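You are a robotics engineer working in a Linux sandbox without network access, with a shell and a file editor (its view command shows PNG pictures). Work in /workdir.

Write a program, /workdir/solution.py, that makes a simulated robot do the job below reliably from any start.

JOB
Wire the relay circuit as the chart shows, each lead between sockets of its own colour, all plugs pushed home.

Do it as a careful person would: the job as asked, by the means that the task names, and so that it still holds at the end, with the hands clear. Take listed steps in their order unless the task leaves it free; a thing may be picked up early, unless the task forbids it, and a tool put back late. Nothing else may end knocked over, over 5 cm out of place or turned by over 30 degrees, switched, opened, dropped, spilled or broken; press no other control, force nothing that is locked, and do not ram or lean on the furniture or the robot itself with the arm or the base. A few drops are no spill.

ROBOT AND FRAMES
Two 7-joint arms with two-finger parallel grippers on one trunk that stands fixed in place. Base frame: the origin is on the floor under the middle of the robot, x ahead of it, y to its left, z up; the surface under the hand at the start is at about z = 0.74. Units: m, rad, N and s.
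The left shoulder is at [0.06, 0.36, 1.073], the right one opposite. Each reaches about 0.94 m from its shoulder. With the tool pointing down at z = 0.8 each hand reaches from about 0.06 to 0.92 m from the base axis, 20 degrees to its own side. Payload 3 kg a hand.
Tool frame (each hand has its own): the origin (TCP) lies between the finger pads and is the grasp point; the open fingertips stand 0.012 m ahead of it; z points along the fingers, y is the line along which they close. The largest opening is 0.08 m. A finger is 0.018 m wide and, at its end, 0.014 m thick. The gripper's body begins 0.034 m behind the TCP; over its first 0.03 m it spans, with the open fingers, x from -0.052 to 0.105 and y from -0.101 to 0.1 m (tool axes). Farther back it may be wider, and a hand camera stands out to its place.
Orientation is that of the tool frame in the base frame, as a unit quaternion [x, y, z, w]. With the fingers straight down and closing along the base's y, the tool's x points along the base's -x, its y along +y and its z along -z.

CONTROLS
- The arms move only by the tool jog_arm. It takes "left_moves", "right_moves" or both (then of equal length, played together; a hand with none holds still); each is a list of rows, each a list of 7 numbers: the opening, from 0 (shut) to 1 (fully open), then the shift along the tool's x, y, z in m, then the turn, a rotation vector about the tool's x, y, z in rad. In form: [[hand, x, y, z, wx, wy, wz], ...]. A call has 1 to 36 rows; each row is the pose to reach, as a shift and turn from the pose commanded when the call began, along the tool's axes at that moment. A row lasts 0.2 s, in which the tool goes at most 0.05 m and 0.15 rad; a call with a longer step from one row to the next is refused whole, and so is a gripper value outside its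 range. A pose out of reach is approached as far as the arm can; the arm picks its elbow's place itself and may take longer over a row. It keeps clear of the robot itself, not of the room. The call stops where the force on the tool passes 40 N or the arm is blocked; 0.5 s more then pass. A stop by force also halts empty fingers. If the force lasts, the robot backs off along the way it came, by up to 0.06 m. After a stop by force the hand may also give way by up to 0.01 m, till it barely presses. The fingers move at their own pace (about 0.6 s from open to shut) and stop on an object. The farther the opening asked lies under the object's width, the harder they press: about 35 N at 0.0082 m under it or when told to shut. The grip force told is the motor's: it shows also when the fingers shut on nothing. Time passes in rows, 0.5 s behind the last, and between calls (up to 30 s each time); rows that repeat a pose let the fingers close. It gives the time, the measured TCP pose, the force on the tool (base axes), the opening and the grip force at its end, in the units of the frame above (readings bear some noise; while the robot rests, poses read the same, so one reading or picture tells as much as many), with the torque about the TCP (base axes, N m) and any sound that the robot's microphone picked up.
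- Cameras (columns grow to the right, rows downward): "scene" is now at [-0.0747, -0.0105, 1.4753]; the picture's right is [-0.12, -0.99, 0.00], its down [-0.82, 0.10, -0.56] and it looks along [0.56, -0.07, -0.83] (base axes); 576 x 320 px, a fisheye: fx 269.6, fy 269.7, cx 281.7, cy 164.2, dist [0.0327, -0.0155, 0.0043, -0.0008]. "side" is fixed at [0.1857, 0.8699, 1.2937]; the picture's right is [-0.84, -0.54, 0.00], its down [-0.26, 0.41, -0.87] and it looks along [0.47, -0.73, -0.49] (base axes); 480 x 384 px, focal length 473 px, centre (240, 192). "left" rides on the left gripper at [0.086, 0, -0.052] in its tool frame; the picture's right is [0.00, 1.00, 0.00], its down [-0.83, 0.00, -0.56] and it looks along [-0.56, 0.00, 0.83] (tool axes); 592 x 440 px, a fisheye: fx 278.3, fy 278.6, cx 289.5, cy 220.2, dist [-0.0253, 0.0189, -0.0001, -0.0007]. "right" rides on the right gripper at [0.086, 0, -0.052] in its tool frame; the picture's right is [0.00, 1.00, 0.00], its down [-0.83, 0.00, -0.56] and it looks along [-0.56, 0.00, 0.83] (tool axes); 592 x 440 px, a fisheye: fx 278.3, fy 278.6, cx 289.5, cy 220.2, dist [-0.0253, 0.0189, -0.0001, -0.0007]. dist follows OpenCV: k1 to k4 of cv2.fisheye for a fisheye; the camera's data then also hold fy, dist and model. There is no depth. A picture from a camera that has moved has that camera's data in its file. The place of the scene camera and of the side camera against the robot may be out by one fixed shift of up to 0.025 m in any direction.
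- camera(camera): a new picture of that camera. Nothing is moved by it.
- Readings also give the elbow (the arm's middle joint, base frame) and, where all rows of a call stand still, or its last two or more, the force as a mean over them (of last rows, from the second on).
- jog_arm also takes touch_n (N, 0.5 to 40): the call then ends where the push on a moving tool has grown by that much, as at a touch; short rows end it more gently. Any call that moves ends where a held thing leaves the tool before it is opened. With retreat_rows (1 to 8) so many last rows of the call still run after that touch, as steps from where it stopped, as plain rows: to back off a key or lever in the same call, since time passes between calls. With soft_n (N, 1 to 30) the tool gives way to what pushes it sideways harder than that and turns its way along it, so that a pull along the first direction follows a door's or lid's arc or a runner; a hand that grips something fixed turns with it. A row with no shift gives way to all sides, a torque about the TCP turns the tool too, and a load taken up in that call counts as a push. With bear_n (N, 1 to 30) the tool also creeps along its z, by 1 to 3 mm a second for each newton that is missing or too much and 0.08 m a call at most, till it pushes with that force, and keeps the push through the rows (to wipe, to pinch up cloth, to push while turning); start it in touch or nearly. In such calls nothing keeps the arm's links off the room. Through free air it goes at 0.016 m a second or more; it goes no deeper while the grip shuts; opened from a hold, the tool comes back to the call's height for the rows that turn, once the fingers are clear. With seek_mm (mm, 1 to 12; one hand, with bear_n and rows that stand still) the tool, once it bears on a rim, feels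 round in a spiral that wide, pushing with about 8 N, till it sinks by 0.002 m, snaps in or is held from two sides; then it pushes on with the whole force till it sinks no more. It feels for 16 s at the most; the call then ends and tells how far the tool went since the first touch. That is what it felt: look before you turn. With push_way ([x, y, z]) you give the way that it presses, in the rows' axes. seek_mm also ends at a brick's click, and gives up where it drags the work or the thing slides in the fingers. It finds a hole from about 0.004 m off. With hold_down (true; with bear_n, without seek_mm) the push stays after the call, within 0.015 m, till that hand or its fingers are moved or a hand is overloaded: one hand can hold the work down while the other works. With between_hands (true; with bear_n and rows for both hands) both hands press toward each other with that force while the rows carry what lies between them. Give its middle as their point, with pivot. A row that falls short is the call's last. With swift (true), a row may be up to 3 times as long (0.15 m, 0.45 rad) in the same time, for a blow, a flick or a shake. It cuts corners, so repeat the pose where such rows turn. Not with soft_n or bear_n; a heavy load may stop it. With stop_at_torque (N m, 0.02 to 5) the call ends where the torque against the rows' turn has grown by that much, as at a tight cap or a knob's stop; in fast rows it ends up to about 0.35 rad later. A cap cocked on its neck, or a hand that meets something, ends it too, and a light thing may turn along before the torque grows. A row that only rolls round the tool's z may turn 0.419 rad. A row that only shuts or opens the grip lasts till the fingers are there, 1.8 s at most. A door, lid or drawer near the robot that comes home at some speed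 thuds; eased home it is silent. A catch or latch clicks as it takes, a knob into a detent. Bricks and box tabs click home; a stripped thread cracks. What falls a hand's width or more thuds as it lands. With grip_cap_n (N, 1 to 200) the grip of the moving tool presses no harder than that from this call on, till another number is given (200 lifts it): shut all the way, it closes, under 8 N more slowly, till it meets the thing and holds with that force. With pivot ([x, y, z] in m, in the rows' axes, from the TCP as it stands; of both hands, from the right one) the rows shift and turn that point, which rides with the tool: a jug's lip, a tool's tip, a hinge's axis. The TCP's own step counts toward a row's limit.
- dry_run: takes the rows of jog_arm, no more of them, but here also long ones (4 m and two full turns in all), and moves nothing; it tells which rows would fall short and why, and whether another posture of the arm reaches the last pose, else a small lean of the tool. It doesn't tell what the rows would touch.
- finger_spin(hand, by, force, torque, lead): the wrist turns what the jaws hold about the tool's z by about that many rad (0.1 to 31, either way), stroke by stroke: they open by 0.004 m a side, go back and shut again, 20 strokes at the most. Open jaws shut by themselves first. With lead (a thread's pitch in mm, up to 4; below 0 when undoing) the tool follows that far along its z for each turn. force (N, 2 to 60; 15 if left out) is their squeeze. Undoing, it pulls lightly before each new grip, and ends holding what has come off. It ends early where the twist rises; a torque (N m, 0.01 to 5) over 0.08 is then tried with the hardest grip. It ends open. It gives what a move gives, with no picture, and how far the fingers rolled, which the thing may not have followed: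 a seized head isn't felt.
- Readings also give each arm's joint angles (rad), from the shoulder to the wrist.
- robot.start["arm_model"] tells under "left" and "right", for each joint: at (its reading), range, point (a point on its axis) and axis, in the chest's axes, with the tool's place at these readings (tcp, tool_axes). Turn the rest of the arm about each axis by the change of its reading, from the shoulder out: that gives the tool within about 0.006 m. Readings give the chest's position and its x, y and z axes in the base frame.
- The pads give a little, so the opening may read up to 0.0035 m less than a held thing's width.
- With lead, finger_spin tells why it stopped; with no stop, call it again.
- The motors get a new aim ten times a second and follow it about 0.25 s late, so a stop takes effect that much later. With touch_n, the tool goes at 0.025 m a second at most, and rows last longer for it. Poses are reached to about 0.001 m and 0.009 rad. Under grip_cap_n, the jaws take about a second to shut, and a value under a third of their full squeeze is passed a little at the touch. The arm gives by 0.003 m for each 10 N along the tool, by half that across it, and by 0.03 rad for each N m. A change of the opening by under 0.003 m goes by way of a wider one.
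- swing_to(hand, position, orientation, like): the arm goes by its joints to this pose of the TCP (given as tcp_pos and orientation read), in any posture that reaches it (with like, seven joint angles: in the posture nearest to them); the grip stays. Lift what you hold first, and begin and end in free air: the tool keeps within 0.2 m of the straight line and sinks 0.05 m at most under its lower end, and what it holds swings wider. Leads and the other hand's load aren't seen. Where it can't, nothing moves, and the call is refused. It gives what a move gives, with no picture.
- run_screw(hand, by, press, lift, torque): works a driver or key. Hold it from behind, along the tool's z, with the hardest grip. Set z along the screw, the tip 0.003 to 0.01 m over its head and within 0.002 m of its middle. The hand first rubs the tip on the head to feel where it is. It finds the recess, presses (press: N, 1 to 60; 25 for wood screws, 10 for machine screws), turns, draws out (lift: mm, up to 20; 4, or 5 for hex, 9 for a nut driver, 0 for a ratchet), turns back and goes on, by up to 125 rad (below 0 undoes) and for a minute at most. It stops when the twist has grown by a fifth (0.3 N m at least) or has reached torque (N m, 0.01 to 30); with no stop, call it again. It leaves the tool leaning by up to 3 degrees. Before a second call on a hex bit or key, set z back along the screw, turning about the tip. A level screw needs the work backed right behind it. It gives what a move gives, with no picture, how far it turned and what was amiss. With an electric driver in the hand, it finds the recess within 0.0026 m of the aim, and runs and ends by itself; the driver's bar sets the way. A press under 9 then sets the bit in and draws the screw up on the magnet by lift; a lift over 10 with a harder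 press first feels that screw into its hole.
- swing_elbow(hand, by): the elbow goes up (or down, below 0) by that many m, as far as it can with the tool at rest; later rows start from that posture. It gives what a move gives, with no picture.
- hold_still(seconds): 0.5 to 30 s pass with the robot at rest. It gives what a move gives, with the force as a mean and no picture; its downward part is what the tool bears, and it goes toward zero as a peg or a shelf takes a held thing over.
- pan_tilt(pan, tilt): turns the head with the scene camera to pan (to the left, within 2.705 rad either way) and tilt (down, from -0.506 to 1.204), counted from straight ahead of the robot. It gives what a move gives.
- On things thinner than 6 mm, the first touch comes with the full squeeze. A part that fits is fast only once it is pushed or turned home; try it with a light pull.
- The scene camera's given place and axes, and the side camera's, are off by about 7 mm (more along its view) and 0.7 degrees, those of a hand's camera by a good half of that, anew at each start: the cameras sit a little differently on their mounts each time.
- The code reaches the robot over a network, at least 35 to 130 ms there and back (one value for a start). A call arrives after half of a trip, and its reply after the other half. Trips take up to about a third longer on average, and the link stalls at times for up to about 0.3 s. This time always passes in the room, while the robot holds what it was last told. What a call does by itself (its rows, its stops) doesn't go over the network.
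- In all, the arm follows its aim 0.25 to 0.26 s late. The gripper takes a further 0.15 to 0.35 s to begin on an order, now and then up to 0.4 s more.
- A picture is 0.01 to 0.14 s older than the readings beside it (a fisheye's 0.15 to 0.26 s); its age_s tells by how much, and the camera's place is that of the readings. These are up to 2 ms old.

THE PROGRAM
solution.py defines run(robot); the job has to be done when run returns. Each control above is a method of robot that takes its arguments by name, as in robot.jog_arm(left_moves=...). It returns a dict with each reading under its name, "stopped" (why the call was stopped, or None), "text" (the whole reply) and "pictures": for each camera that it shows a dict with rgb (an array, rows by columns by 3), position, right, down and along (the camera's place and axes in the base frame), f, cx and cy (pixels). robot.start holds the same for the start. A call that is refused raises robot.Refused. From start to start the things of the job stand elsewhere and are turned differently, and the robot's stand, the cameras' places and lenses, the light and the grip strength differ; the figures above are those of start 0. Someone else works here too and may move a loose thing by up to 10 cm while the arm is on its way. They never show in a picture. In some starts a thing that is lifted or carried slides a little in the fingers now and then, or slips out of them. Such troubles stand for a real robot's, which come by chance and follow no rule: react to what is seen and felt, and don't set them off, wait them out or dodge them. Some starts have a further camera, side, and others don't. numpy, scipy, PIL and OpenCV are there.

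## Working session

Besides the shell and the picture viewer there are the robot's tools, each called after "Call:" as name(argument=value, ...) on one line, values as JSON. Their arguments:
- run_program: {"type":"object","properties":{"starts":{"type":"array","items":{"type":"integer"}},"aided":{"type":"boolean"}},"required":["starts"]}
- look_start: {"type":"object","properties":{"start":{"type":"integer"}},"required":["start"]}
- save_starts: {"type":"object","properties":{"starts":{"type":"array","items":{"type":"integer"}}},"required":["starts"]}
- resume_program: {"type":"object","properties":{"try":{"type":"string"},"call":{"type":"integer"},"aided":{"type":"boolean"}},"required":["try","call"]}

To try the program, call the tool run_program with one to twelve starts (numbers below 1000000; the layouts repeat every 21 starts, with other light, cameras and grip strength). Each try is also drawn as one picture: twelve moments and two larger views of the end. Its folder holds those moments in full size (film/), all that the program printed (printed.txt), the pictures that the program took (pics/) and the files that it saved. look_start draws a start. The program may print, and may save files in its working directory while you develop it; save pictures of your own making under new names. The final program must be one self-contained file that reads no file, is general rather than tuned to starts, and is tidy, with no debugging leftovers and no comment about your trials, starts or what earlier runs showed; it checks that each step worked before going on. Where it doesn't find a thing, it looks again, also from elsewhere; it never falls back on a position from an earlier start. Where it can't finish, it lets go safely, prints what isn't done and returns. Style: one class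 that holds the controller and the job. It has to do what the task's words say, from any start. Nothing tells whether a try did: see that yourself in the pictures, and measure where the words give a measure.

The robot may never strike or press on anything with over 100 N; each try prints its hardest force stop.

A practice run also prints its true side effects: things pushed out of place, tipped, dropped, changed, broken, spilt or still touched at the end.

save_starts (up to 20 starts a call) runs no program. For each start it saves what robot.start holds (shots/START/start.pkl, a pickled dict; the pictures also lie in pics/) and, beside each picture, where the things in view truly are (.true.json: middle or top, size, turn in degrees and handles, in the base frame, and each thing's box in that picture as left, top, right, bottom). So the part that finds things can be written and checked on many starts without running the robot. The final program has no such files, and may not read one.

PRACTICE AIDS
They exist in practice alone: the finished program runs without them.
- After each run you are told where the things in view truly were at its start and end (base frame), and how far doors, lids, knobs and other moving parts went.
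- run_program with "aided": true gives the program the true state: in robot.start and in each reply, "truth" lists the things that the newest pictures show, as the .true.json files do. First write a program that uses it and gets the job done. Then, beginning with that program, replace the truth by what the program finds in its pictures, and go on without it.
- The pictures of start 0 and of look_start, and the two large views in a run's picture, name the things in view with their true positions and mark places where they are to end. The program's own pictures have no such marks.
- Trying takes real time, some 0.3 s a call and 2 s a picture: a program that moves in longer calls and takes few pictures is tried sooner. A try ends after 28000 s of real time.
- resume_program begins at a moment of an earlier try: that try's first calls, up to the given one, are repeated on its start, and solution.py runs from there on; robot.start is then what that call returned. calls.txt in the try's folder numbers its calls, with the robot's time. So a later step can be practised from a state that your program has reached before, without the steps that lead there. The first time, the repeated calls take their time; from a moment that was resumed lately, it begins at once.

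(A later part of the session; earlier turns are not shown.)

```bash
cd /workdir && cat src/a_head.py
```

```text
"""Wires the relay trainer with its six banana leads.

A lead is lifted by one plug and laid out in front of the board with its pins toward the
robot. Each plug is then gripped with the hand leaning back by 45 degrees, so that it points
down when the hand leans forward by as much. Both hand cameras measure how it sits in the
fingers before it is set on its socket and pushed home.

A hand pose is [x, y, z, yaw, tilt, roll] in the base frame: yaw turns about the vertical, a
positive tilt leans the fingertips away from the hand camera's side, and roll leans them
sideways. A plug's pose is the middle of its body's front face and the direction of its pin.
"""
import itertools
from collections import Counter, namedtuple
from contextlib import suppress

import cv2
import numpy as np
from scipy import ndimage
from scipy.optimize import least_squares
from scipy.spatial import cKDTree
from scipy.spatial.transform import Rotation

RED, YELLOW, BLUE = range(3)
COLOUR_NAMES = ("red", "yellow", "blue")
SIDE = {"left": 1, "right": -1}
OTHER = {"left": "right", "right": "left"}
UP = np.array([0.0, 0.0, 1.0])

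# The board's frame has its origin on the bench under the middle of the sockets, x toward the
# chart and y toward the sensor module.
SOCKETS = {
    "SENSOR IN": (0.025, 0.141, RED),
    "SUPPLY 24V a": (0.025, 0.068, RED),
    "SUPPLY 24V b": (0.025, 0.026, RED),
    "RELAY A1": (0.025, -0.026, YELLOW),
    "RELAY 11": (0.025, -0.068, RED),
    "VALVE Y+": (0.025, -0.141, YELLOW),
    "SENSOR OUT": (-0.025, 0.141, YELLOW),
    "SUPPLY 0V a": (-0.025, 0.068, BLUE),
    "SUPPLY 0V b": (-0.025, 0.026, BLUE),
    "RELAY A2": (-0.025, -0.026, BLUE),
    "RELAY 14": (-0.025, -0.068, YELLOW),
    "VALVE Y-": (-0.025, -0.141, BLUE),
}
# The chart's six connections, ordered so that no plug in the front row stands under the
# gripper while it works on the back row.
WIRING = (
    ("RELAY 11", "SUPPLY 24V b"),
    ("SUPPLY 24V a", "SENSOR IN"),
    ("RELAY A1", "SENSOR OUT"),
    ("VALVE Y+", "RELAY 14"),
    ("VALVE Y-", "SUPPLY 0V b"),
    ("RELAY A2", "SUPPLY 0V a"),
)
BENCH_Z = 0.74
BOARD_TOP = 0.06
RING_RADIUS = 0.008
MODULES = np.array([(-0.057, -0.189, 0.0), (0.098, 0.189, BOARD_TOP)])
BASE_PLATE = np.array([(-0.078, -0.193, 0.0), (0.118, 0.193, 0.02)])
CHART = np.array([(0.16, -0.33, 0.0), (0.40, 0.33, 0.28)])
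WALL = np.array([(-1.0, -1.0, 0.0), (1.0, -0.60, 1.0)])
BENCH = np.array([(-0.42, -0.59, -1.0), (0.30, 0.62, 1.0)])
LANE = np.array([(-0.42, -0.22, -1.0), (-0.06, 0.22, 1.0)])
STANDING_PLUG = np.array([(-0.007, -0.007, 0.0), (0.007, 0.007, 0.045)])

PLUG_RADIUS, PLUG_BODY, PIN_RADIUS, PIN = 0.0065, 0.030, 0.002, 0.016
LEAD_DROP = 0.42  # how far the free plug hangs below a held one
SPAN = 0.32  # between the two plugs of a lead that is nearly taut

# The gripper as boxes in the tool frame.
PALM = ((-0.024, -0.101, -0.10), (0.024, 0.101, -0.034))
HAND_PARTS = (
    PALM,
    ((-0.052, -0.025, -0.09), (-0.024, 0.025, -0.048)),
    ((0.076, -0.016, -0.083), (0.112, 0.016, -0.048)),
    ((-0.045, -0.045, -0.24), (0.045, 0.045, -0.11)),
)
FINGER_WIDTH, FINGER_THICKNESS, FINGERTIP = 0.018, 0.014, 0.012
CAMERA_PLACE, CAMERA_PITCH = np.array([0.086, 0.0, -0.052]), np.radians(34.3)
FULL_OPENING, PICK_OPENING, NARROW_OPENING = 0.08, 0.026, 0.021
HOVER = 0.07
SHOULDER = np.array([0.06, 0.36, 1.073])
POSTURE = (0.0, -0.1, 0.0, 2.3, 0.0, 1.1, 0.0)  # joint angles with the elbow above the shoulder
EASY_TILT = np.radians(-15)  # keeps the wrist well bent
SLANT = np.radians(45)
PATIENCE = 10  # setbacks with one connection before the job is given up

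Plug = namedtuple("Plug", "colour front pin score view")
Hold = namedtuple("Hold", "back opening slanted", defaults=[False])  # back: from the plug's face to the TCP
Grasp = namedtuple("Grasp", "hand pose hold plug cost")
Seat = namedtuple("Seat", "pose joints grasp")

SLANTED_HOLDS = (Hold(0.022, PICK_OPENING, True), Hold(0.022, NARROW_OPENING, True))
BODY_HOLDS = (Hold(0.015, PICK_OPENING), Hold(0.015, NARROW_OPENING), Hold(0.022, NARROW_OPENING))
PIN_HOLD = Hold(-0.0115, 0.012)

# Paths in mm from a socket, in the board's axes, along which a pin ploughs cables away from it.
# They pass between the rows, clear of the plugs in the sockets next to it.
FURROWS = (
    ((0, 0), (-27, 12), (-27, 45), (-27, 12), (0, 0), (-27, -12), (-27, -45), (-27, -12), (0, 0), (20, 0), (0, 0)),
    ((22, -10), (-27, 12), (-60, 60), (-27, 12), (0, 0)),
    ((22, 10), (-27, -12), (-60, -60), (-27, -12), (0, 0)),
)


def unit(v):
    return v / np.linalg.norm(v, axis=-1, keepdims=True)


def turn(vector):
    return Rotation.from_rotvec(vector).as_matrix()


def heading(yaw):
    return np.array([np.cos(yaw), np.sin(yaw), 0.0])


def wrapped(angle):
    return (angle + np.pi) % (2 * np.pi) - np.pi


def posed(position, yaw=0.0, tilt=0.0, roll=0.0):
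    return np.r_[position, yaw, tilt, roll]


def tool_axes(pose):
    return Rotation.from_euler("ZXY", [pose[3], pose[5], np.pi - pose[4]]).as_matrix()


def approach(pose):
    """The way out of a grasp at this pose: up, leaning with the hand's roll."""
    return turn(pose[5] * heading(pose[3])) @ UP


def shifted(pose, by):
    return pose + np.r_[by, 0, 0, 0]


def aimed(target, distance, yaw, pitch):
    """The hand pose from which its camera looks at target, pitch away from straight down."""
    eye = target - distance * (np.sin(pitch) * heading(yaw) - np.cos(pitch) * UP)
    pose = posed(eye, yaw, pitch - CAMERA_PITCH)
    return shifted(pose, -tool_axes(pose) @ CAMERA_PLACE)


def box_points(box, spacing=1.0):
    ticks = [np.linspace(a, b, 2 + int((b - a) / spacing)) for a, b in zip(*box)]
    return np.array(list(itertools.product(*ticks)))


def box_distance(points, box):
    """Signed distance from a box, negative inside."""
    out = np.maximum(box[0] - points, points - box[1])
    return np.linalg.norm(np.maximum(out, 0), axis=-1) + np.minimum(out.max(-1), 0)


def finger_box(side, opening):
    ys = sorted((side * opening / 2, side * (opening / 2 + FINGER_THICKNESS)))
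    return (-FINGER_WIDTH / 2, ys[0], PALM[1][2]), (FINGER_WIDTH / 2, ys[1], FINGERTIP)


def fingertips(opening):
    """Points on the ends of both fingers, in the tool frame."""
    return np.array([(x, side * (opening / 2 + y), FINGERTIP) for side in (1, -1)
                     for x in np.linspace(-0.5, 0.5, 7) * FINGER_WIDTH
                     for y in np.linspace(0, FINGER_THICKNESS, 6)])


def resting(pose, opening):
    """The pose, moved along its approach till the fingertips rest on the bench."""
    lowest = pose[2] + (fingertips(opening) @ tool_axes(pose)[2]).min()
    return shifted(pose, (BENCH_Z - lowest) / np.cos(pose[5]) * approach(pose))


def lean_of(pin):
    """The hand's tilt at which a pin, given in the tool frame, points straight down."""
    return np.arctan2(pin[0], pin[2])


def sits_well(front, pin):
    """Tells if a plug held like this can go home with the fingers and the palm clear of the board."""
    return np.radians(26) < lean_of(pin) < np.radians(56) and 0.016 < front @ pin < 0.031


def project(view, points):
    """Pixels of points in a fisheye view."""
    q = (points - view["eye"]) @ view["axes"]
    radius = np.hypot(q[..., 0], q[..., 1]) + 1e-12
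    angle = np.arctan2(radius, q[..., 2])
    bent = angle * np.polyval(view["lens"], angle ** 2)
    return q[..., :2] * (bent / radius)[..., None] * view["focal"] + view["centre"]


def rays(view, pixels):
    """Directions of the rays through pixels of a fisheye view."""
    xy = (pixels - view["centre"]) / view["focal"]
    bent = angle = np.linalg.norm(xy, axis=-1, keepdims=True) + 1e-12
    for _ in range(6):
        angle = bent / np.polyval(view["lens"], angle ** 2)
    return np.concatenate([xy * np.sin(angle) / bent, np.cos(angle)], -1) @ view["axes"].T


def on_level(view, pixels, z):
    """Where the rays through pixels meet the level z; far away if they don't."""
    ways = rays(view, pixels)
    return view["eye"] + ways * (z - view["eye"][2]) / np.minimum(ways[..., 2:], -1e-3)


def hidden(view, points):
    """Which points lie behind one of the view's screens, each a box in a frame of its own."""
    behind = np.zeros(points.shape[:-1], bool)
    for origin, axes, (low, high) in view["screens"]:
        eye, ways = (view["eye"] - origin) @ axes, (points - view["eye"]) @ axes + 1e-12
        a, b = (low - eye) / ways, (high - eye) / ways
        enter, leave = np.minimum(a, b).max(-1), np.maximum(a, b).min(-1)
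        behind |= (enter < leave) & (enter < 1) & (leave > 0)
    return behind


def sample(image, pixels):
    return ndimage.map_coordinates(image, [pixels[..., 1], pixels[..., 0]], order=1)


def pixels_of(mask):
    return np.argwhere(mask)[:, ::-1].astype(float)


def colour_maps(rgb):
    """How red, yellow and blue each pixel is, and masks of the three colours."""
    image = rgb.astype(np.float32)
    lit = image[::4, ::4].reshape(-1, 3)
    lit = lit[(lit.min(1) > 35) & (lit.max(1) < 250)]
    image /= np.median(lit / lit.mean(1, keepdims=True), axis=0)
    r, g, b = cv2.split(cv2.GaussianBlur(image, (0, 0), 0.6))
    chroma = np.stack([r - np.maximum(g, b), np.minimum(r, g) - b, b - np.maximum(r, g)])
    strength = chroma / (np.maximum(np.maximum(r, g), b) + 12)
    limit = np.array([0.24, 0.24, 0.17])[:, None, None]
    return chroma, (strength > limit) & (chroma == chroma.max(0))


def plug_match(view, colour, fronts, pins):
    """How well each plug pose agrees with a view, from -1 to 1; hidden parts count as 0."""
    evidence = 2.0 * view["masks"][colour] - 1
    across = unit(np.cross(pins, fronts - view["eye"]))
    body = np.linspace(-0.027, -0.003, 7)
    regions = (
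        (0.36, body, (-0.004, 0.0, 0.004)),
        (-0.22, body, (-0.0095, 0.0095)),
        (-0.14, (0.007, 0.011), (-0.004, 0.0, 0.004)),
        (0.16, (-0.033, -0.037, -0.041, -0.045), (0.0,)),
        (-0.12, (-0.037, -0.041), (-0.0062, 0.0062)),
    )
    score = 0
    for weight, along, aside in regions:
        s, t = np.array(list(itertools.product(along, aside))).T[..., None]
        points = fronts[:, None] + s * pins[:, None] + t * across[:, None]
        score = score + weight * (sample(evidence, project(view, points)) * ~hidden(view, points)).mean(1)
    return score


def in_mask(view, mask, points):
    """Which points are seen within a mask of the view's pixels."""
    return (sample(mask.astype(np.float32), project(view, points)) > 0.5) & ~hidden(view, points)


def is_plug(plug):
    """Tells a whole plug from one cut by the picture's edge, and from cables that cross or run together."""
    view, sight = plug.view, unit(plug.front - plug.view["eye"])
    across = unit(np.cross(plug.pin, sight))
    body = (plug.front - np.linspace(0.003, 0.027, 9)[:, None, None] * plug.pin
            + np.linspace(-0.005, 0.005, 7)[:, None] * across)
    ahead = PLUG_RADIUS * abs(plug.pin @ sight) + np.array([0.003, 0.006])
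    beside_pin = (plug.front + ahead[:, None, None, None] * np.cross(sight, across)
                  + np.outer([1, -1], np.linspace(0, 0.012, 13))[..., None] * across)
    own, others = view["masks"][plug.colour], view["others"][plug.colour]
    forked = in_mask(view, own, beside_pin).any(-1).all()
    whole = in_mask(view, own, body).mean() > 0.65 and in_mask(view, np.maximum(own, others), body).mean() > 0.94
    in_picture = sample(view["lit"], project(view, plug.front[None] + PIN / 2 * plug.pin))[0] > 0.5
    return whole and in_picture and not forked


def lying_plugs(view, colour, z, allowed):
    """The plugs of a colour that lie on the level z, at places that allowed() accepts."""
    depth = cv2.distanceTransform(view["masks"][colour].astype(np.uint8), cv2.DIST_L2, 5)
    ridge = (depth > 1.5) & (depth > ndimage.maximum_filter(depth, 3) - 0.6)
    points = on_level(view, pixels_of(ridge), z)
    radius = depth[ridge] * np.linalg.norm(points - view["eye"], axis=1) / view["focal"][0]
    points = points[(radius > 0.0038) & (radius < 0.012) & allowed(points) & ~hidden(view, points)]
    points = points[np.unique(np.round(points / 0.003), axis=0, return_index=True)[1]]
    ways = np.array([heading(yaw) for yaw in np.radians(np.arange(0, 360, 15))])
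    middles, pins = np.repeat(points, len(ways), 0), np.tile(ways, (len(points), 1))
    scores = plug_match(view, colour, middles + PLUG_BODY / 2 * pins, pins)
    nudges = np.array(list(itertools.product(np.linspace(-3, 3, 5), (-1, 0, 1), np.linspace(-8, 8, 5))))
    plugs = []
    while len(scores) and scores.max() > 0.55:
        middle, pin = middles[scores.argmax()], pins[scores.argmax()]
        aside = np.cross(UP, pin)
        turned = unit(pin + np.radians(nudges[:, 2:]) * aside)
        fronts = middle + 0.001 * nudges[:, :2] @ [pin, aside] + PLUG_BODY / 2 * turned
        fine = plug_match(view, colour, fronts, turned)
        best = np.argsort(fine)[-5:]
        plugs.append(Plug(colour, fronts[best].mean(0), unit(turned[best].mean(0)), fine.max(), view))
        scores[plug_distance(middles, plugs[-1]) < 0.010] = -1
    return [plug for plug in plugs if plug.score > 0.66 and is_plug(plug)]


def mark_pin(plug):
    """Adds a plug's colourless pin to its view's map of what a finger can't be set down on."""
    view = plug.view
    ends = project(view, plug.front + np.outer([0.003, PIN - 0.003], plug.pin))
    width = 0.007 * view["focal"][0] / np.linalg.norm(plug.front - view["eye"])
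    cv2.line(view["litter"], *(tuple(end) for end in np.round(ends).astype(int).tolist()), 1.0, round(width))


def cover(view, mask, points):
    """The share of these places on the bench that a mask of the view covers."""
    return sample(mask, project(view, points * (1, 1, 0) + (BENCH_Z + 0.005) * UP)).mean()


def plug_middle(plug):
    return plug.front - PLUG_BODY / 2 * plug.pin


def plug_distance(points, plug):
    """The points' distance from the axis of a plug's body and strain relief."""
    along = np.clip((points - plug.front) @ plug.pin, -0.04, 0)
    return np.linalg.norm(points - plug.front - along[..., None] * plug.pin, axis=-1)


def plug_outline(eye, front, pin):
    """Points on the outline of a plug's coloured part as seen from eye, with outward ways."""
    sight = unit(front - PLUG_BODY / 2 * pin - eye)
    across = unit(np.cross(pin, sight))
    onward = unit(np.cross(sight, across))
    bulge = np.cross(across, pin)
    points, outward = [], []
    for side in (across, -across):
        flank = [(s, PLUG_RADIUS) for s in np.linspace(0.002, 0.028, 10)]
        for s, radius in flank + [(0.033, 0.0032), (0.036, 0.0028), (0.039, 0.0024)]:
            points.append(front - s * pin + radius * side)
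            outward.append(side)
        for rim, sign, offsets in ((front, 1, (0.0032, 0.004, 0.0048)),
                                   (front - PLUG_BODY * pin, -1, (0.0048, 0.0054))):
            toward = np.sign(pin @ (rim - eye)) * -np.sign(bulge @ sight) * sign
            for t in offsets:
                points.append(rim + t * side + toward * np.sqrt(PLUG_RADIUS ** 2 - t * t) * bulge)
                outward.append(sign * onward)
    return np.array(points), np.array(outward)


def outline_edges(view, colour, front, pin, reach):
    """For each outline point: the colour edge near it, the edge's normal, and if it was found."""
    points, outward = plug_outline(view["eye"], front, pin)
    steps = np.linspace(-1, 1, 41)
    span = reach + 0.001
    lines = project(view, points[:, None] + span * steps[:, None] * outward[:, None])
    slope = -ndimage.gaussian_filter1d(sample(view["chroma"][colour], lines), 2, order=1)
    best = np.argmax(slope * np.exp(-steps ** 2), axis=1)
    rows = np.arange(len(points))
    peak = slope[rows, best]
    weights = np.clip(slope - 0.6 * peak[:, None], 0, None) * (abs(np.arange(41) - best[:, None]) < 8)
    edges = (lines * weights[..., None]).sum(1) / (weights.sum(1)[:, None] + 1e-9)
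    normals = unit(lines[:, -1] - lines[:, 0])
    mask = view["masks"][colour].astype(np.float32)
    found = ((peak > 0) & (abs(steps[best]) * span < reach)
             & (sample(mask, edges - 1.5 * normals) > 0.5) & (sample(mask, edges + 3.5 * normals) < 0.5)
             & ~hidden(view, points + 0.001 * outward) & ~hidden(view, points - 0.001 * outward))
    return edges, normals, found


def fit_plug(views, colour, front, pin, normal, leeway):
    """Fits a plug's outline to the views' colour edges.

    The plug lies near the plane with this normal. leeway says how far it may be off along its
    pin, across it, out of the plane (m), and turned in and out of the plane (rad). Returns its
    pose and the number of outline points that fit in each view.
    """
    basis = np.array([pin, np.cross(normal, pin), normal])

    def moved(x):
        x = x * leeway
        swung = unit(pin + x[3:] @ basis[1:])
        return front + x[:3] @ basis + (swung - pin) * PLUG_BODY / 2, swung

    def misses(x, edges):
        return [((project(view, plug_outline(view["eye"], *moved(x))[0]) - at) * normals).sum(1)[found]
                for view, (at, normals, found) in zip(views, edges)]

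    x = np.zeros(5)
    for reach in (0.003, 0.002, 0.0015):
        edges = [outline_edges(view, colour, *moved(x), reach) for view in views]
        x = least_squares(lambda x: np.concatenate(misses(x, edges) + [0.5 * x]), x,
                          loss="soft_l1", f_scale=0.6, max_nfev=12).x
    return *moved(x), [int((abs(miss) < 1.3).sum()) for miss in misses(x, edges)]


def ring_blobs(view, z):
    """Places and colours of the socket-sized patches on the level z."""
    blobs = []
    for colour, mask in enumerate(view["masks"]):
        labels, _ = ndimage.label(ndimage.binary_fill_holes(mask))
        for index, window in enumerate(ndimage.find_objects(labels), 1):
            pixels = pixels_of(labels[window] == index) + (window[1].start, window[0].start)
            if 8 < len(pixels) < 3000:
                patch = on_level(view, pixels, z)[:, :2]
                narrow, wide = 4 * np.sqrt(abs(np.linalg.eigvalsh(np.cov(patch.T))))
                if narrow > 0.009 and wide < 0.024:
                    blobs.append((*patch.mean(0), colour))
    return np.array(blobs).reshape(-1, 3)


def match_sockets(blobs):
    """The place and yaw of the socket pattern that fits the blobs best, and how many fit."""
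    model = np.array(list(SOCKETS.values()))
    pairs = np.argwhere(model[:, None, 2] == blobs[None, :, 2])
    best = (None, 0.0, 0.0)
    for (a, i), (b, j) in itertools.combinations(pairs, 2):
        known, seen = complex(*(model[b] - model[a])[:2]), complex(*(blobs[j] - blobs[i])[:2])
        if abs(known) < 0.08 or abs(abs(known) - abs(seen)) > 0.008:
            continue
        yaw = np.angle(seen / known)
        turned = model[:, :2] @ turn(yaw * UP)[:2, :2].T
        place = blobs[i, :2] - turned[a]
        gaps = np.linalg.norm((turned + place)[:, None] - blobs[None, :, :2], axis=2)
        gaps += model[:, None, 2] != blobs[None, :, 2]
        score = np.clip(1 - (gaps.min(1) / 0.008) ** 2, 0, 1).sum()
        if score > best[2]:
            best = (place, yaw, score)
    return best


def ring_centre(view, colour, guess):
    """The pixel of a socket ring's middle near guess, or None if the ring isn't seen whole."""
    step = 0.0004
    ticks = np.arange(-40, 41) * step
    grid = guess + np.stack([*np.meshgrid(ticks, ticks), np.zeros((81, 81))], -1)
    patch = sample(view["chroma"][colour], project(view, grid))
    level = np.percentile(patch, 93)
    labels, _ = ndimage.label(ndimage.binary_fill_holes(patch > level / 2))
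    disc = grid[labels == labels[40, 40]]
    if level < 15 or not labels[40, 40] or len(disc) < 100:
        return None
    radii = 2 * np.sqrt(abs(np.linalg.eigvalsh(np.cov(disc[:, :2].T))))
    if abs(radii - RING_RADIUS).max() > 0.0009:
        return None
    return project(view, disc.mean(0))
```

```bash
cd /workdir && cat src/b_motion.py
```

```text
class Setback(Exception):
    """A step didn't work; the job looks anew and tries again."""


class RelayWirer:
    """The robot's controller and the wiring job."""

    def __init__(self, robot):
        self.robot = robot
        self.troubles = (Setback, robot.Refused)
        self.readings = dict(robot.start)
        self.opening = {hand: FULL_OPENING for hand in SIDE}
        self.held = {hand: None for hand in SIDE}
        self.mount = {hand: np.zeros(6) for hand in SIDE}
        self.board, self.yaw = None, 0.0
        self.plugged = {}
        self.missed = []
        self.popped = False
        self.hand_points = np.vstack([box_points(part, 0.012) for part in HAND_PARTS])

    # ---- Arms ----

    def measured(self, hand):
        """The TCP's position and the tool's axes."""
        return (np.array(self.readings[f"{hand}_tcp_pos"]),
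                Rotation.from_quat(self.readings[f"{hand}_orientation"]).as_matrix())

    def pose(self, hand):
        position, axes = self.measured(hand)
        yaw, roll, pitch = Rotation.from_matrix(axes).as_euler("ZXY")
        return posed(position, self.within_range(hand, yaw), wrapped(np.pi - pitch), roll)

    @staticmethod
    def within_range(hand, yaw):
        """The yaw as the wrist takes it; it turns much farther inward than outward."""
        middle = -SIDE[hand] * np.radians(60)
        return middle + wrapped(yaw - middle)

    @staticmethod
    def from_shoulder(hand, point):
        """The level way from a shoulder to a point."""
        return (point - SHOULDER * (1, SIDE[hand], 1)) * (1, 1, 0)

    def heard(self, sound):
        return sound in str(self.readings.get("heard"))

    def rows(self, hand, poses):
        position, axes = self.measured(hand)
        return [[self.opening[hand] / FULL_OPENING, *((pose[:3] - position) @ axes).tolist(),
                 *Rotation.from_matrix(axes.T @ tool_axes(pose)).as_rotvec().tolist()] for pose in poses]

    def steps(self, hand, path, step, gentle):
        """A path cut into rows. A gentle one is averaged over a hanging lead's swing time."""
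        poses = [self.pose(hand)]
        for goal in path:
            change = goal - poses[-1]
            count = max(1, np.linalg.norm(change[:3]) / step, np.linalg.norm(change[3:]) / 0.125)
            poses += list(np.linspace(poses[-1], goal, int(np.ceil(count)) + 1)[1:])
        if gentle:
            padded = np.array(poses[:1] * 5 + poses + poses[-1:] * 5)
            poses = [padded[i:i + 6].mean(0) for i in range(len(poses) + 5)]
        return poses[1:]

    def move(self, paths, step=0.04, rest=0, gentle=False, **options):
        """Moves hands along their paths together. Returns why it stopped short, or None."""
        plans = {hand: self.steps(hand, path, step, gentle) for hand, path in paths.items()}
        length = max(map(len, plans.values())) + rest
        plans = {hand: np.array(plan + plan[-1:] * (length - len(plan))) for hand, plan in plans.items()}
        turned = np.max([np.linalg.norm(plan[:, 3:] - self.pose(hand)[3:], axis=1)
                         for hand, plan in plans.items()], axis=0)
        count = min(36, int((np.maximum.accumulate(turned) < 2.4).sum()))
        moves = {f"{hand}_moves": self.rows(hand, plan[:count]) for hand, plan in plans.items()}
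        self.readings = self.robot.jog_arm(**moves, **options)
        self.popped |= self.heard("pop")
        if self.readings["stopped"] or "out of reach" in self.readings["text"]:
            return self.readings["stopped"] or "out of reach"
        if count < length:
            return self.move({hand: plan[count:] for hand, plan in plans.items()}, 0.048, **options)
        return None

    def go(self, hand, *path, roughly=False, **options):
        """Moves one hand through free air; roughly, it need only go as far as it reaches."""
        stopped = self.move({hand: path}, **options)
        self.check_hold(hand)
        if stopped and not (roughly and stopped == "out of reach"):
            raise Setback(f"the {hand} hand didn't get through: {stopped}")

    def reaches(self, hand, *path):
        reply = self.robot.dry_run(**{f"{hand}_moves": self.rows(hand, self.steps(hand, path, 0.3, False)[-36:])})
        return "fall short" not in reply["text"]

    def grip(self, hand, opening):
        """Works the fingers; a jolt against the bench may halt them once."""
        self.opening[hand] = opening
        if self.move({hand: [self.pose(hand)]}):
            self.move({hand: [self.pose(hand)]})

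    def holds(self, hand):
        narrowest = 2 * (PIN_RADIUS if self.held[hand].hold == PIN_HOLD else PLUG_RADIUS)
        return narrowest - 0.0035 < self.readings[f"{hand}_opening"] < 2 * PLUG_RADIUS + 0.0015

    def check_hold(self, hand):
        if self.held[hand] and not self.holds(hand):
            raise Setback(f"a plug slipped out of the {hand} hand")

    def settle(self, hand, pose, tolerance):
        """Works off the error that the joints' friction leaves."""
        for _ in range(4):
            error = pose - self.pose(hand)
            if np.linalg.norm(error[:2]) < tolerance and abs(error[2]) < 0.002 and abs(error[3:]).max() < 0.015:
                return
            self.go(hand, self.pose(hand) + 0.8 * error)

    def lower(self, hand, goal, beyond):
        """Lowers the hand to a pose, slowly at the end, and on by so much unless it touches.

        Returns how far above the pose it ends.
        """
        here, way = self.pose(hand), approach(goal)
        height = (here - goal)[:3] @ way
        depths = np.arange(height + beyond, max(height - 0.005, 0), -0.0012)[::-1]
        self.move({hand: [shifted(here, -depth * way) for depth in depths]}, step=0.005, touch_n=2.5)
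        return (self.pose(hand) - goal)[:3] @ way

    def home(self, hand):
        return posed([0.52, self.board[1] + 0.40 * SIDE[hand], BENCH_Z + 0.30], 0, EASY_TILT)

    def aloft(self, hand, position, yaw):
        """A pose for carrying, at or near a position.

        Close to the shoulder the tool leans, or the arm would fold and swing its elbow out.
        """
        way = self.from_shoulder(hand, position)
        distance, bearing = np.linalg.norm(way), np.arctan2(way[1], way[0]) - yaw
        lean = np.clip(2.5 * (0.60 - distance), 0, 0.6)
        return posed(position - max(0, distance - 0.60) * unit(way), yaw,
                     -lean * np.cos(bearing), -lean * np.sin(bearing))

    def transit(self, hand, goal):
        """A path to goal that passes above the board and its leads."""
        here = self.pose(hand)
        level = BENCH_Z + 0.22
        if np.linalg.norm(goal[:2] - here[:2]) < 0.03:
            return [goal]
        return [shifted(pose, max(0, level - pose[2]) * UP) for pose in (here, goal) if pose[2] < level] + [goal]

    def swing(self, hand, pose, posture=POSTURE):
        """Takes an empty hand to a pose in free air, with the arm near a posture."""
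        twist = abs(np.subtract(self.readings[f"{hand}_joint angles"], posture))[[0, 2, 4]]
        if (twist < (0.45, 1.0, 1.0)).all() and abs(pose - self.pose(hand))[1] < 0.25:
            if np.linalg.norm(pose - self.pose(hand)) < 0.03 or not self.move({hand: self.transit(hand, pose)}):
                return
        if self.pose(hand)[2] < BENCH_Z + 0.24:
            self.move({hand: [shifted(self.pose(hand), (BENCH_Z + 0.26 - self.pose(hand)[2]) * UP)]})
        with suppress(self.robot.Refused):
            self.readings = self.robot.swing_to(
                hand=hand, position=pose[:3].tolist(), like=list(posture),
                orientation=Rotation.from_matrix(tool_axes(pose)).as_quat().tolist())
        if np.linalg.norm((pose - self.pose(hand))[:3]) > 0.02:
            self.go(hand, *self.transit(hand, pose))

    def withdraw(self, hand):
        """Takes a hand out of the other one's way."""
        self.swing(hand, self.home(hand))

    # ---- Pictures ----

    def screens(self):
        """The things of known shape that may hide a plug."""
        boxes = []
        for hand in SIDE:
            fingers = [finger_box(side, self.readings[f"{hand}_opening"]) for side in (1, -1)]
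            boxes += [(*self.measured(hand), np.array(box)) for box in (PALM, *fingers)]
        if self.board is not None:
            boxes.append((self.board, turn(self.yaw * UP), MODULES))
            boxes += [(self.socket(name), np.eye(3), STANDING_PLUG) for name in self.plugged]
        return boxes

    def view_of(self, hand, picture):
        left, _, right = np.linalg.svd(np.array([picture[k] for k in ("right", "down", "along")]).T)
        chroma, masks = colour_maps(picture["rgb"])
        others = [ndimage.binary_dilation(masks.any(0) & ~mask, iterations=2) for mask in masks]
        view = dict(hand=hand, told=(np.array(picture["position"]), left @ right),
                    focal=np.array([picture["f"], picture["fy"]]),
                    centre=np.array([picture["cx"], picture["cy"]]),
                    lens=np.r_[picture["dist"][::-1], 1.0], chroma=chroma, masks=masks,
                    others=np.float32(others), litter=np.float32(masks.any(0)),
                    lit=np.float32(picture["rgb"].max(2) > 12), screens=self.screens())
        return self.mounted(view, self.mount[hand])

    @staticmethod
    def mounted(view, mount):
        """The view with its camera shifted and turned on its mount."""
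        eye, axes = view["told"]
        return dict(view, eye=eye + axes @ mount[:3], axes=axes @ turn(mount[3:]))

    def look(self, hand):
        return self.view_of(hand, self.robot.camera(camera=hand)["pictures"][hand])

    def look_from(self, poses):
        """Takes hands to these poses together and returns their views."""
        stopped = self.move({hand: self.transit(hand, pose) for hand, pose in poses.items()}, rest=2)
        if stopped and stopped != "out of reach":
            raise Setback(f"the way to a viewpoint was blocked: {stopped}")
        return [self.look(hand) for hand in poses]

    # ---- The board ----

    def on_bench(self, x, y, height=0.0):
        """A point given in the board's frame."""
        return self.board + turn(self.yaw * UP) @ [x, y, height]

    def from_board(self, points):
        return (points - self.board) @ turn(self.yaw * UP)

    def socket(self, name):
        return self.on_bench(*SOCKETS[name][:2], BOARD_TOP)

    def spot_board(self, view):
        """Takes the board's rough place from a view, if the view shows it."""
        place, yaw, score = match_sockets(ring_blobs(view, BENCH_Z + BOARD_TOP))
        if score >= 6:
            self.board, self.yaw = np.r_[place, BENCH_Z], yaw
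        return score >= 6

    def sight_sockets(self, view):
        """The sockets that a view shows whole, as indices and pixels."""
        if not self.spot_board(view):
            return None
        seen = [(index, ring_centre(view, SOCKETS[name][2], self.socket(name)))
                for index, name in enumerate(SOCKETS)]
        seen = [(index, pixel) for index, pixel in seen if pixel is not None]
        return (view, *map(np.array, zip(*seen))) if len(seen) >= 4 else None

    def calibrate(self, sightings):
        """Fits the board's pose and both cameras' mounts to the sockets seen in several views."""
        model = np.array([(x, y, BOARD_TOP) for x, y, _ in SOCKETS.values()])
        leeway = np.r_[0.05, 0.05, 0.0005, 0.1, np.tile(np.repeat([0.005, 0.008], 3), 2)]
        first = np.r_[self.board, self.yaw, np.zeros(12)]

        def misses(x):
            fit = first + x * leeway
            mounts = dict(zip(SIDE, fit[4:].reshape(2, 6)))
            points = fit[:3] + model @ turn(fit[3] * UP).T
            return np.concatenate([(project(self.mounted(view, mounts[view["hand"]]), points[which]) - pixels).ravel()
                                   for view, which, pixels in sightings] + [0.4 * x])

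        result = least_squares(misses, np.zeros(16), loss="soft_l1", f_scale=0.5)
        if np.median(abs(result.fun[:-16])) > 0.6:
            raise Setback("the views of the board don't agree")
        fit = first + result.x * leeway
        self.board, self.yaw = fit[:3], fit[3]
        self.mount = dict(zip(SIDE, fit[4:].reshape(2, 6)))

    def find_board(self):
        """Finds the board, and measures it and the hand cameras' mounts from several sides."""
        views = [self.view_of(hand, self.robot.start["pictures"][hand]) for hand in SIDE]
        spots = [(0.50, 0.16), (0.62, 0.25), (0.40, 0.30), (0.62, 0.14)]
        while not any(self.spot_board(view) for view in views):
            if not spots:
                raise Setback("the board is nowhere to be seen")
            x, y = spots.pop(0)
            views = self.look_from({hand: posed([x, y * side, 1.08], tilt=-0.2) for hand, side in SIDE.items()})
        sightings = []
        for hand, side in SIDE.items():
            self.withdraw(OTHER[hand])
            found = []
            for y, yaw, pitch in ((0.04, 35, 50), (-0.06, 0, 34), (0.04, -60, 40), (0.20, -5, 30),
                                  (0.0, -30, 45), (0.08, 15, 25)):
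                pose = aimed(self.on_bench(0, y * side, BOARD_TOP), 0.24, *np.radians([yaw * side, pitch]))
                found += filter(None, map(self.sight_sockets, self.look_from({hand: pose})))
                if len(found) == 4:
                    break
            if len(found) < 2:
                raise Setback(f"the {hand} camera doesn't show the sockets")
            sightings += found
        self.calibrate(sightings)
```

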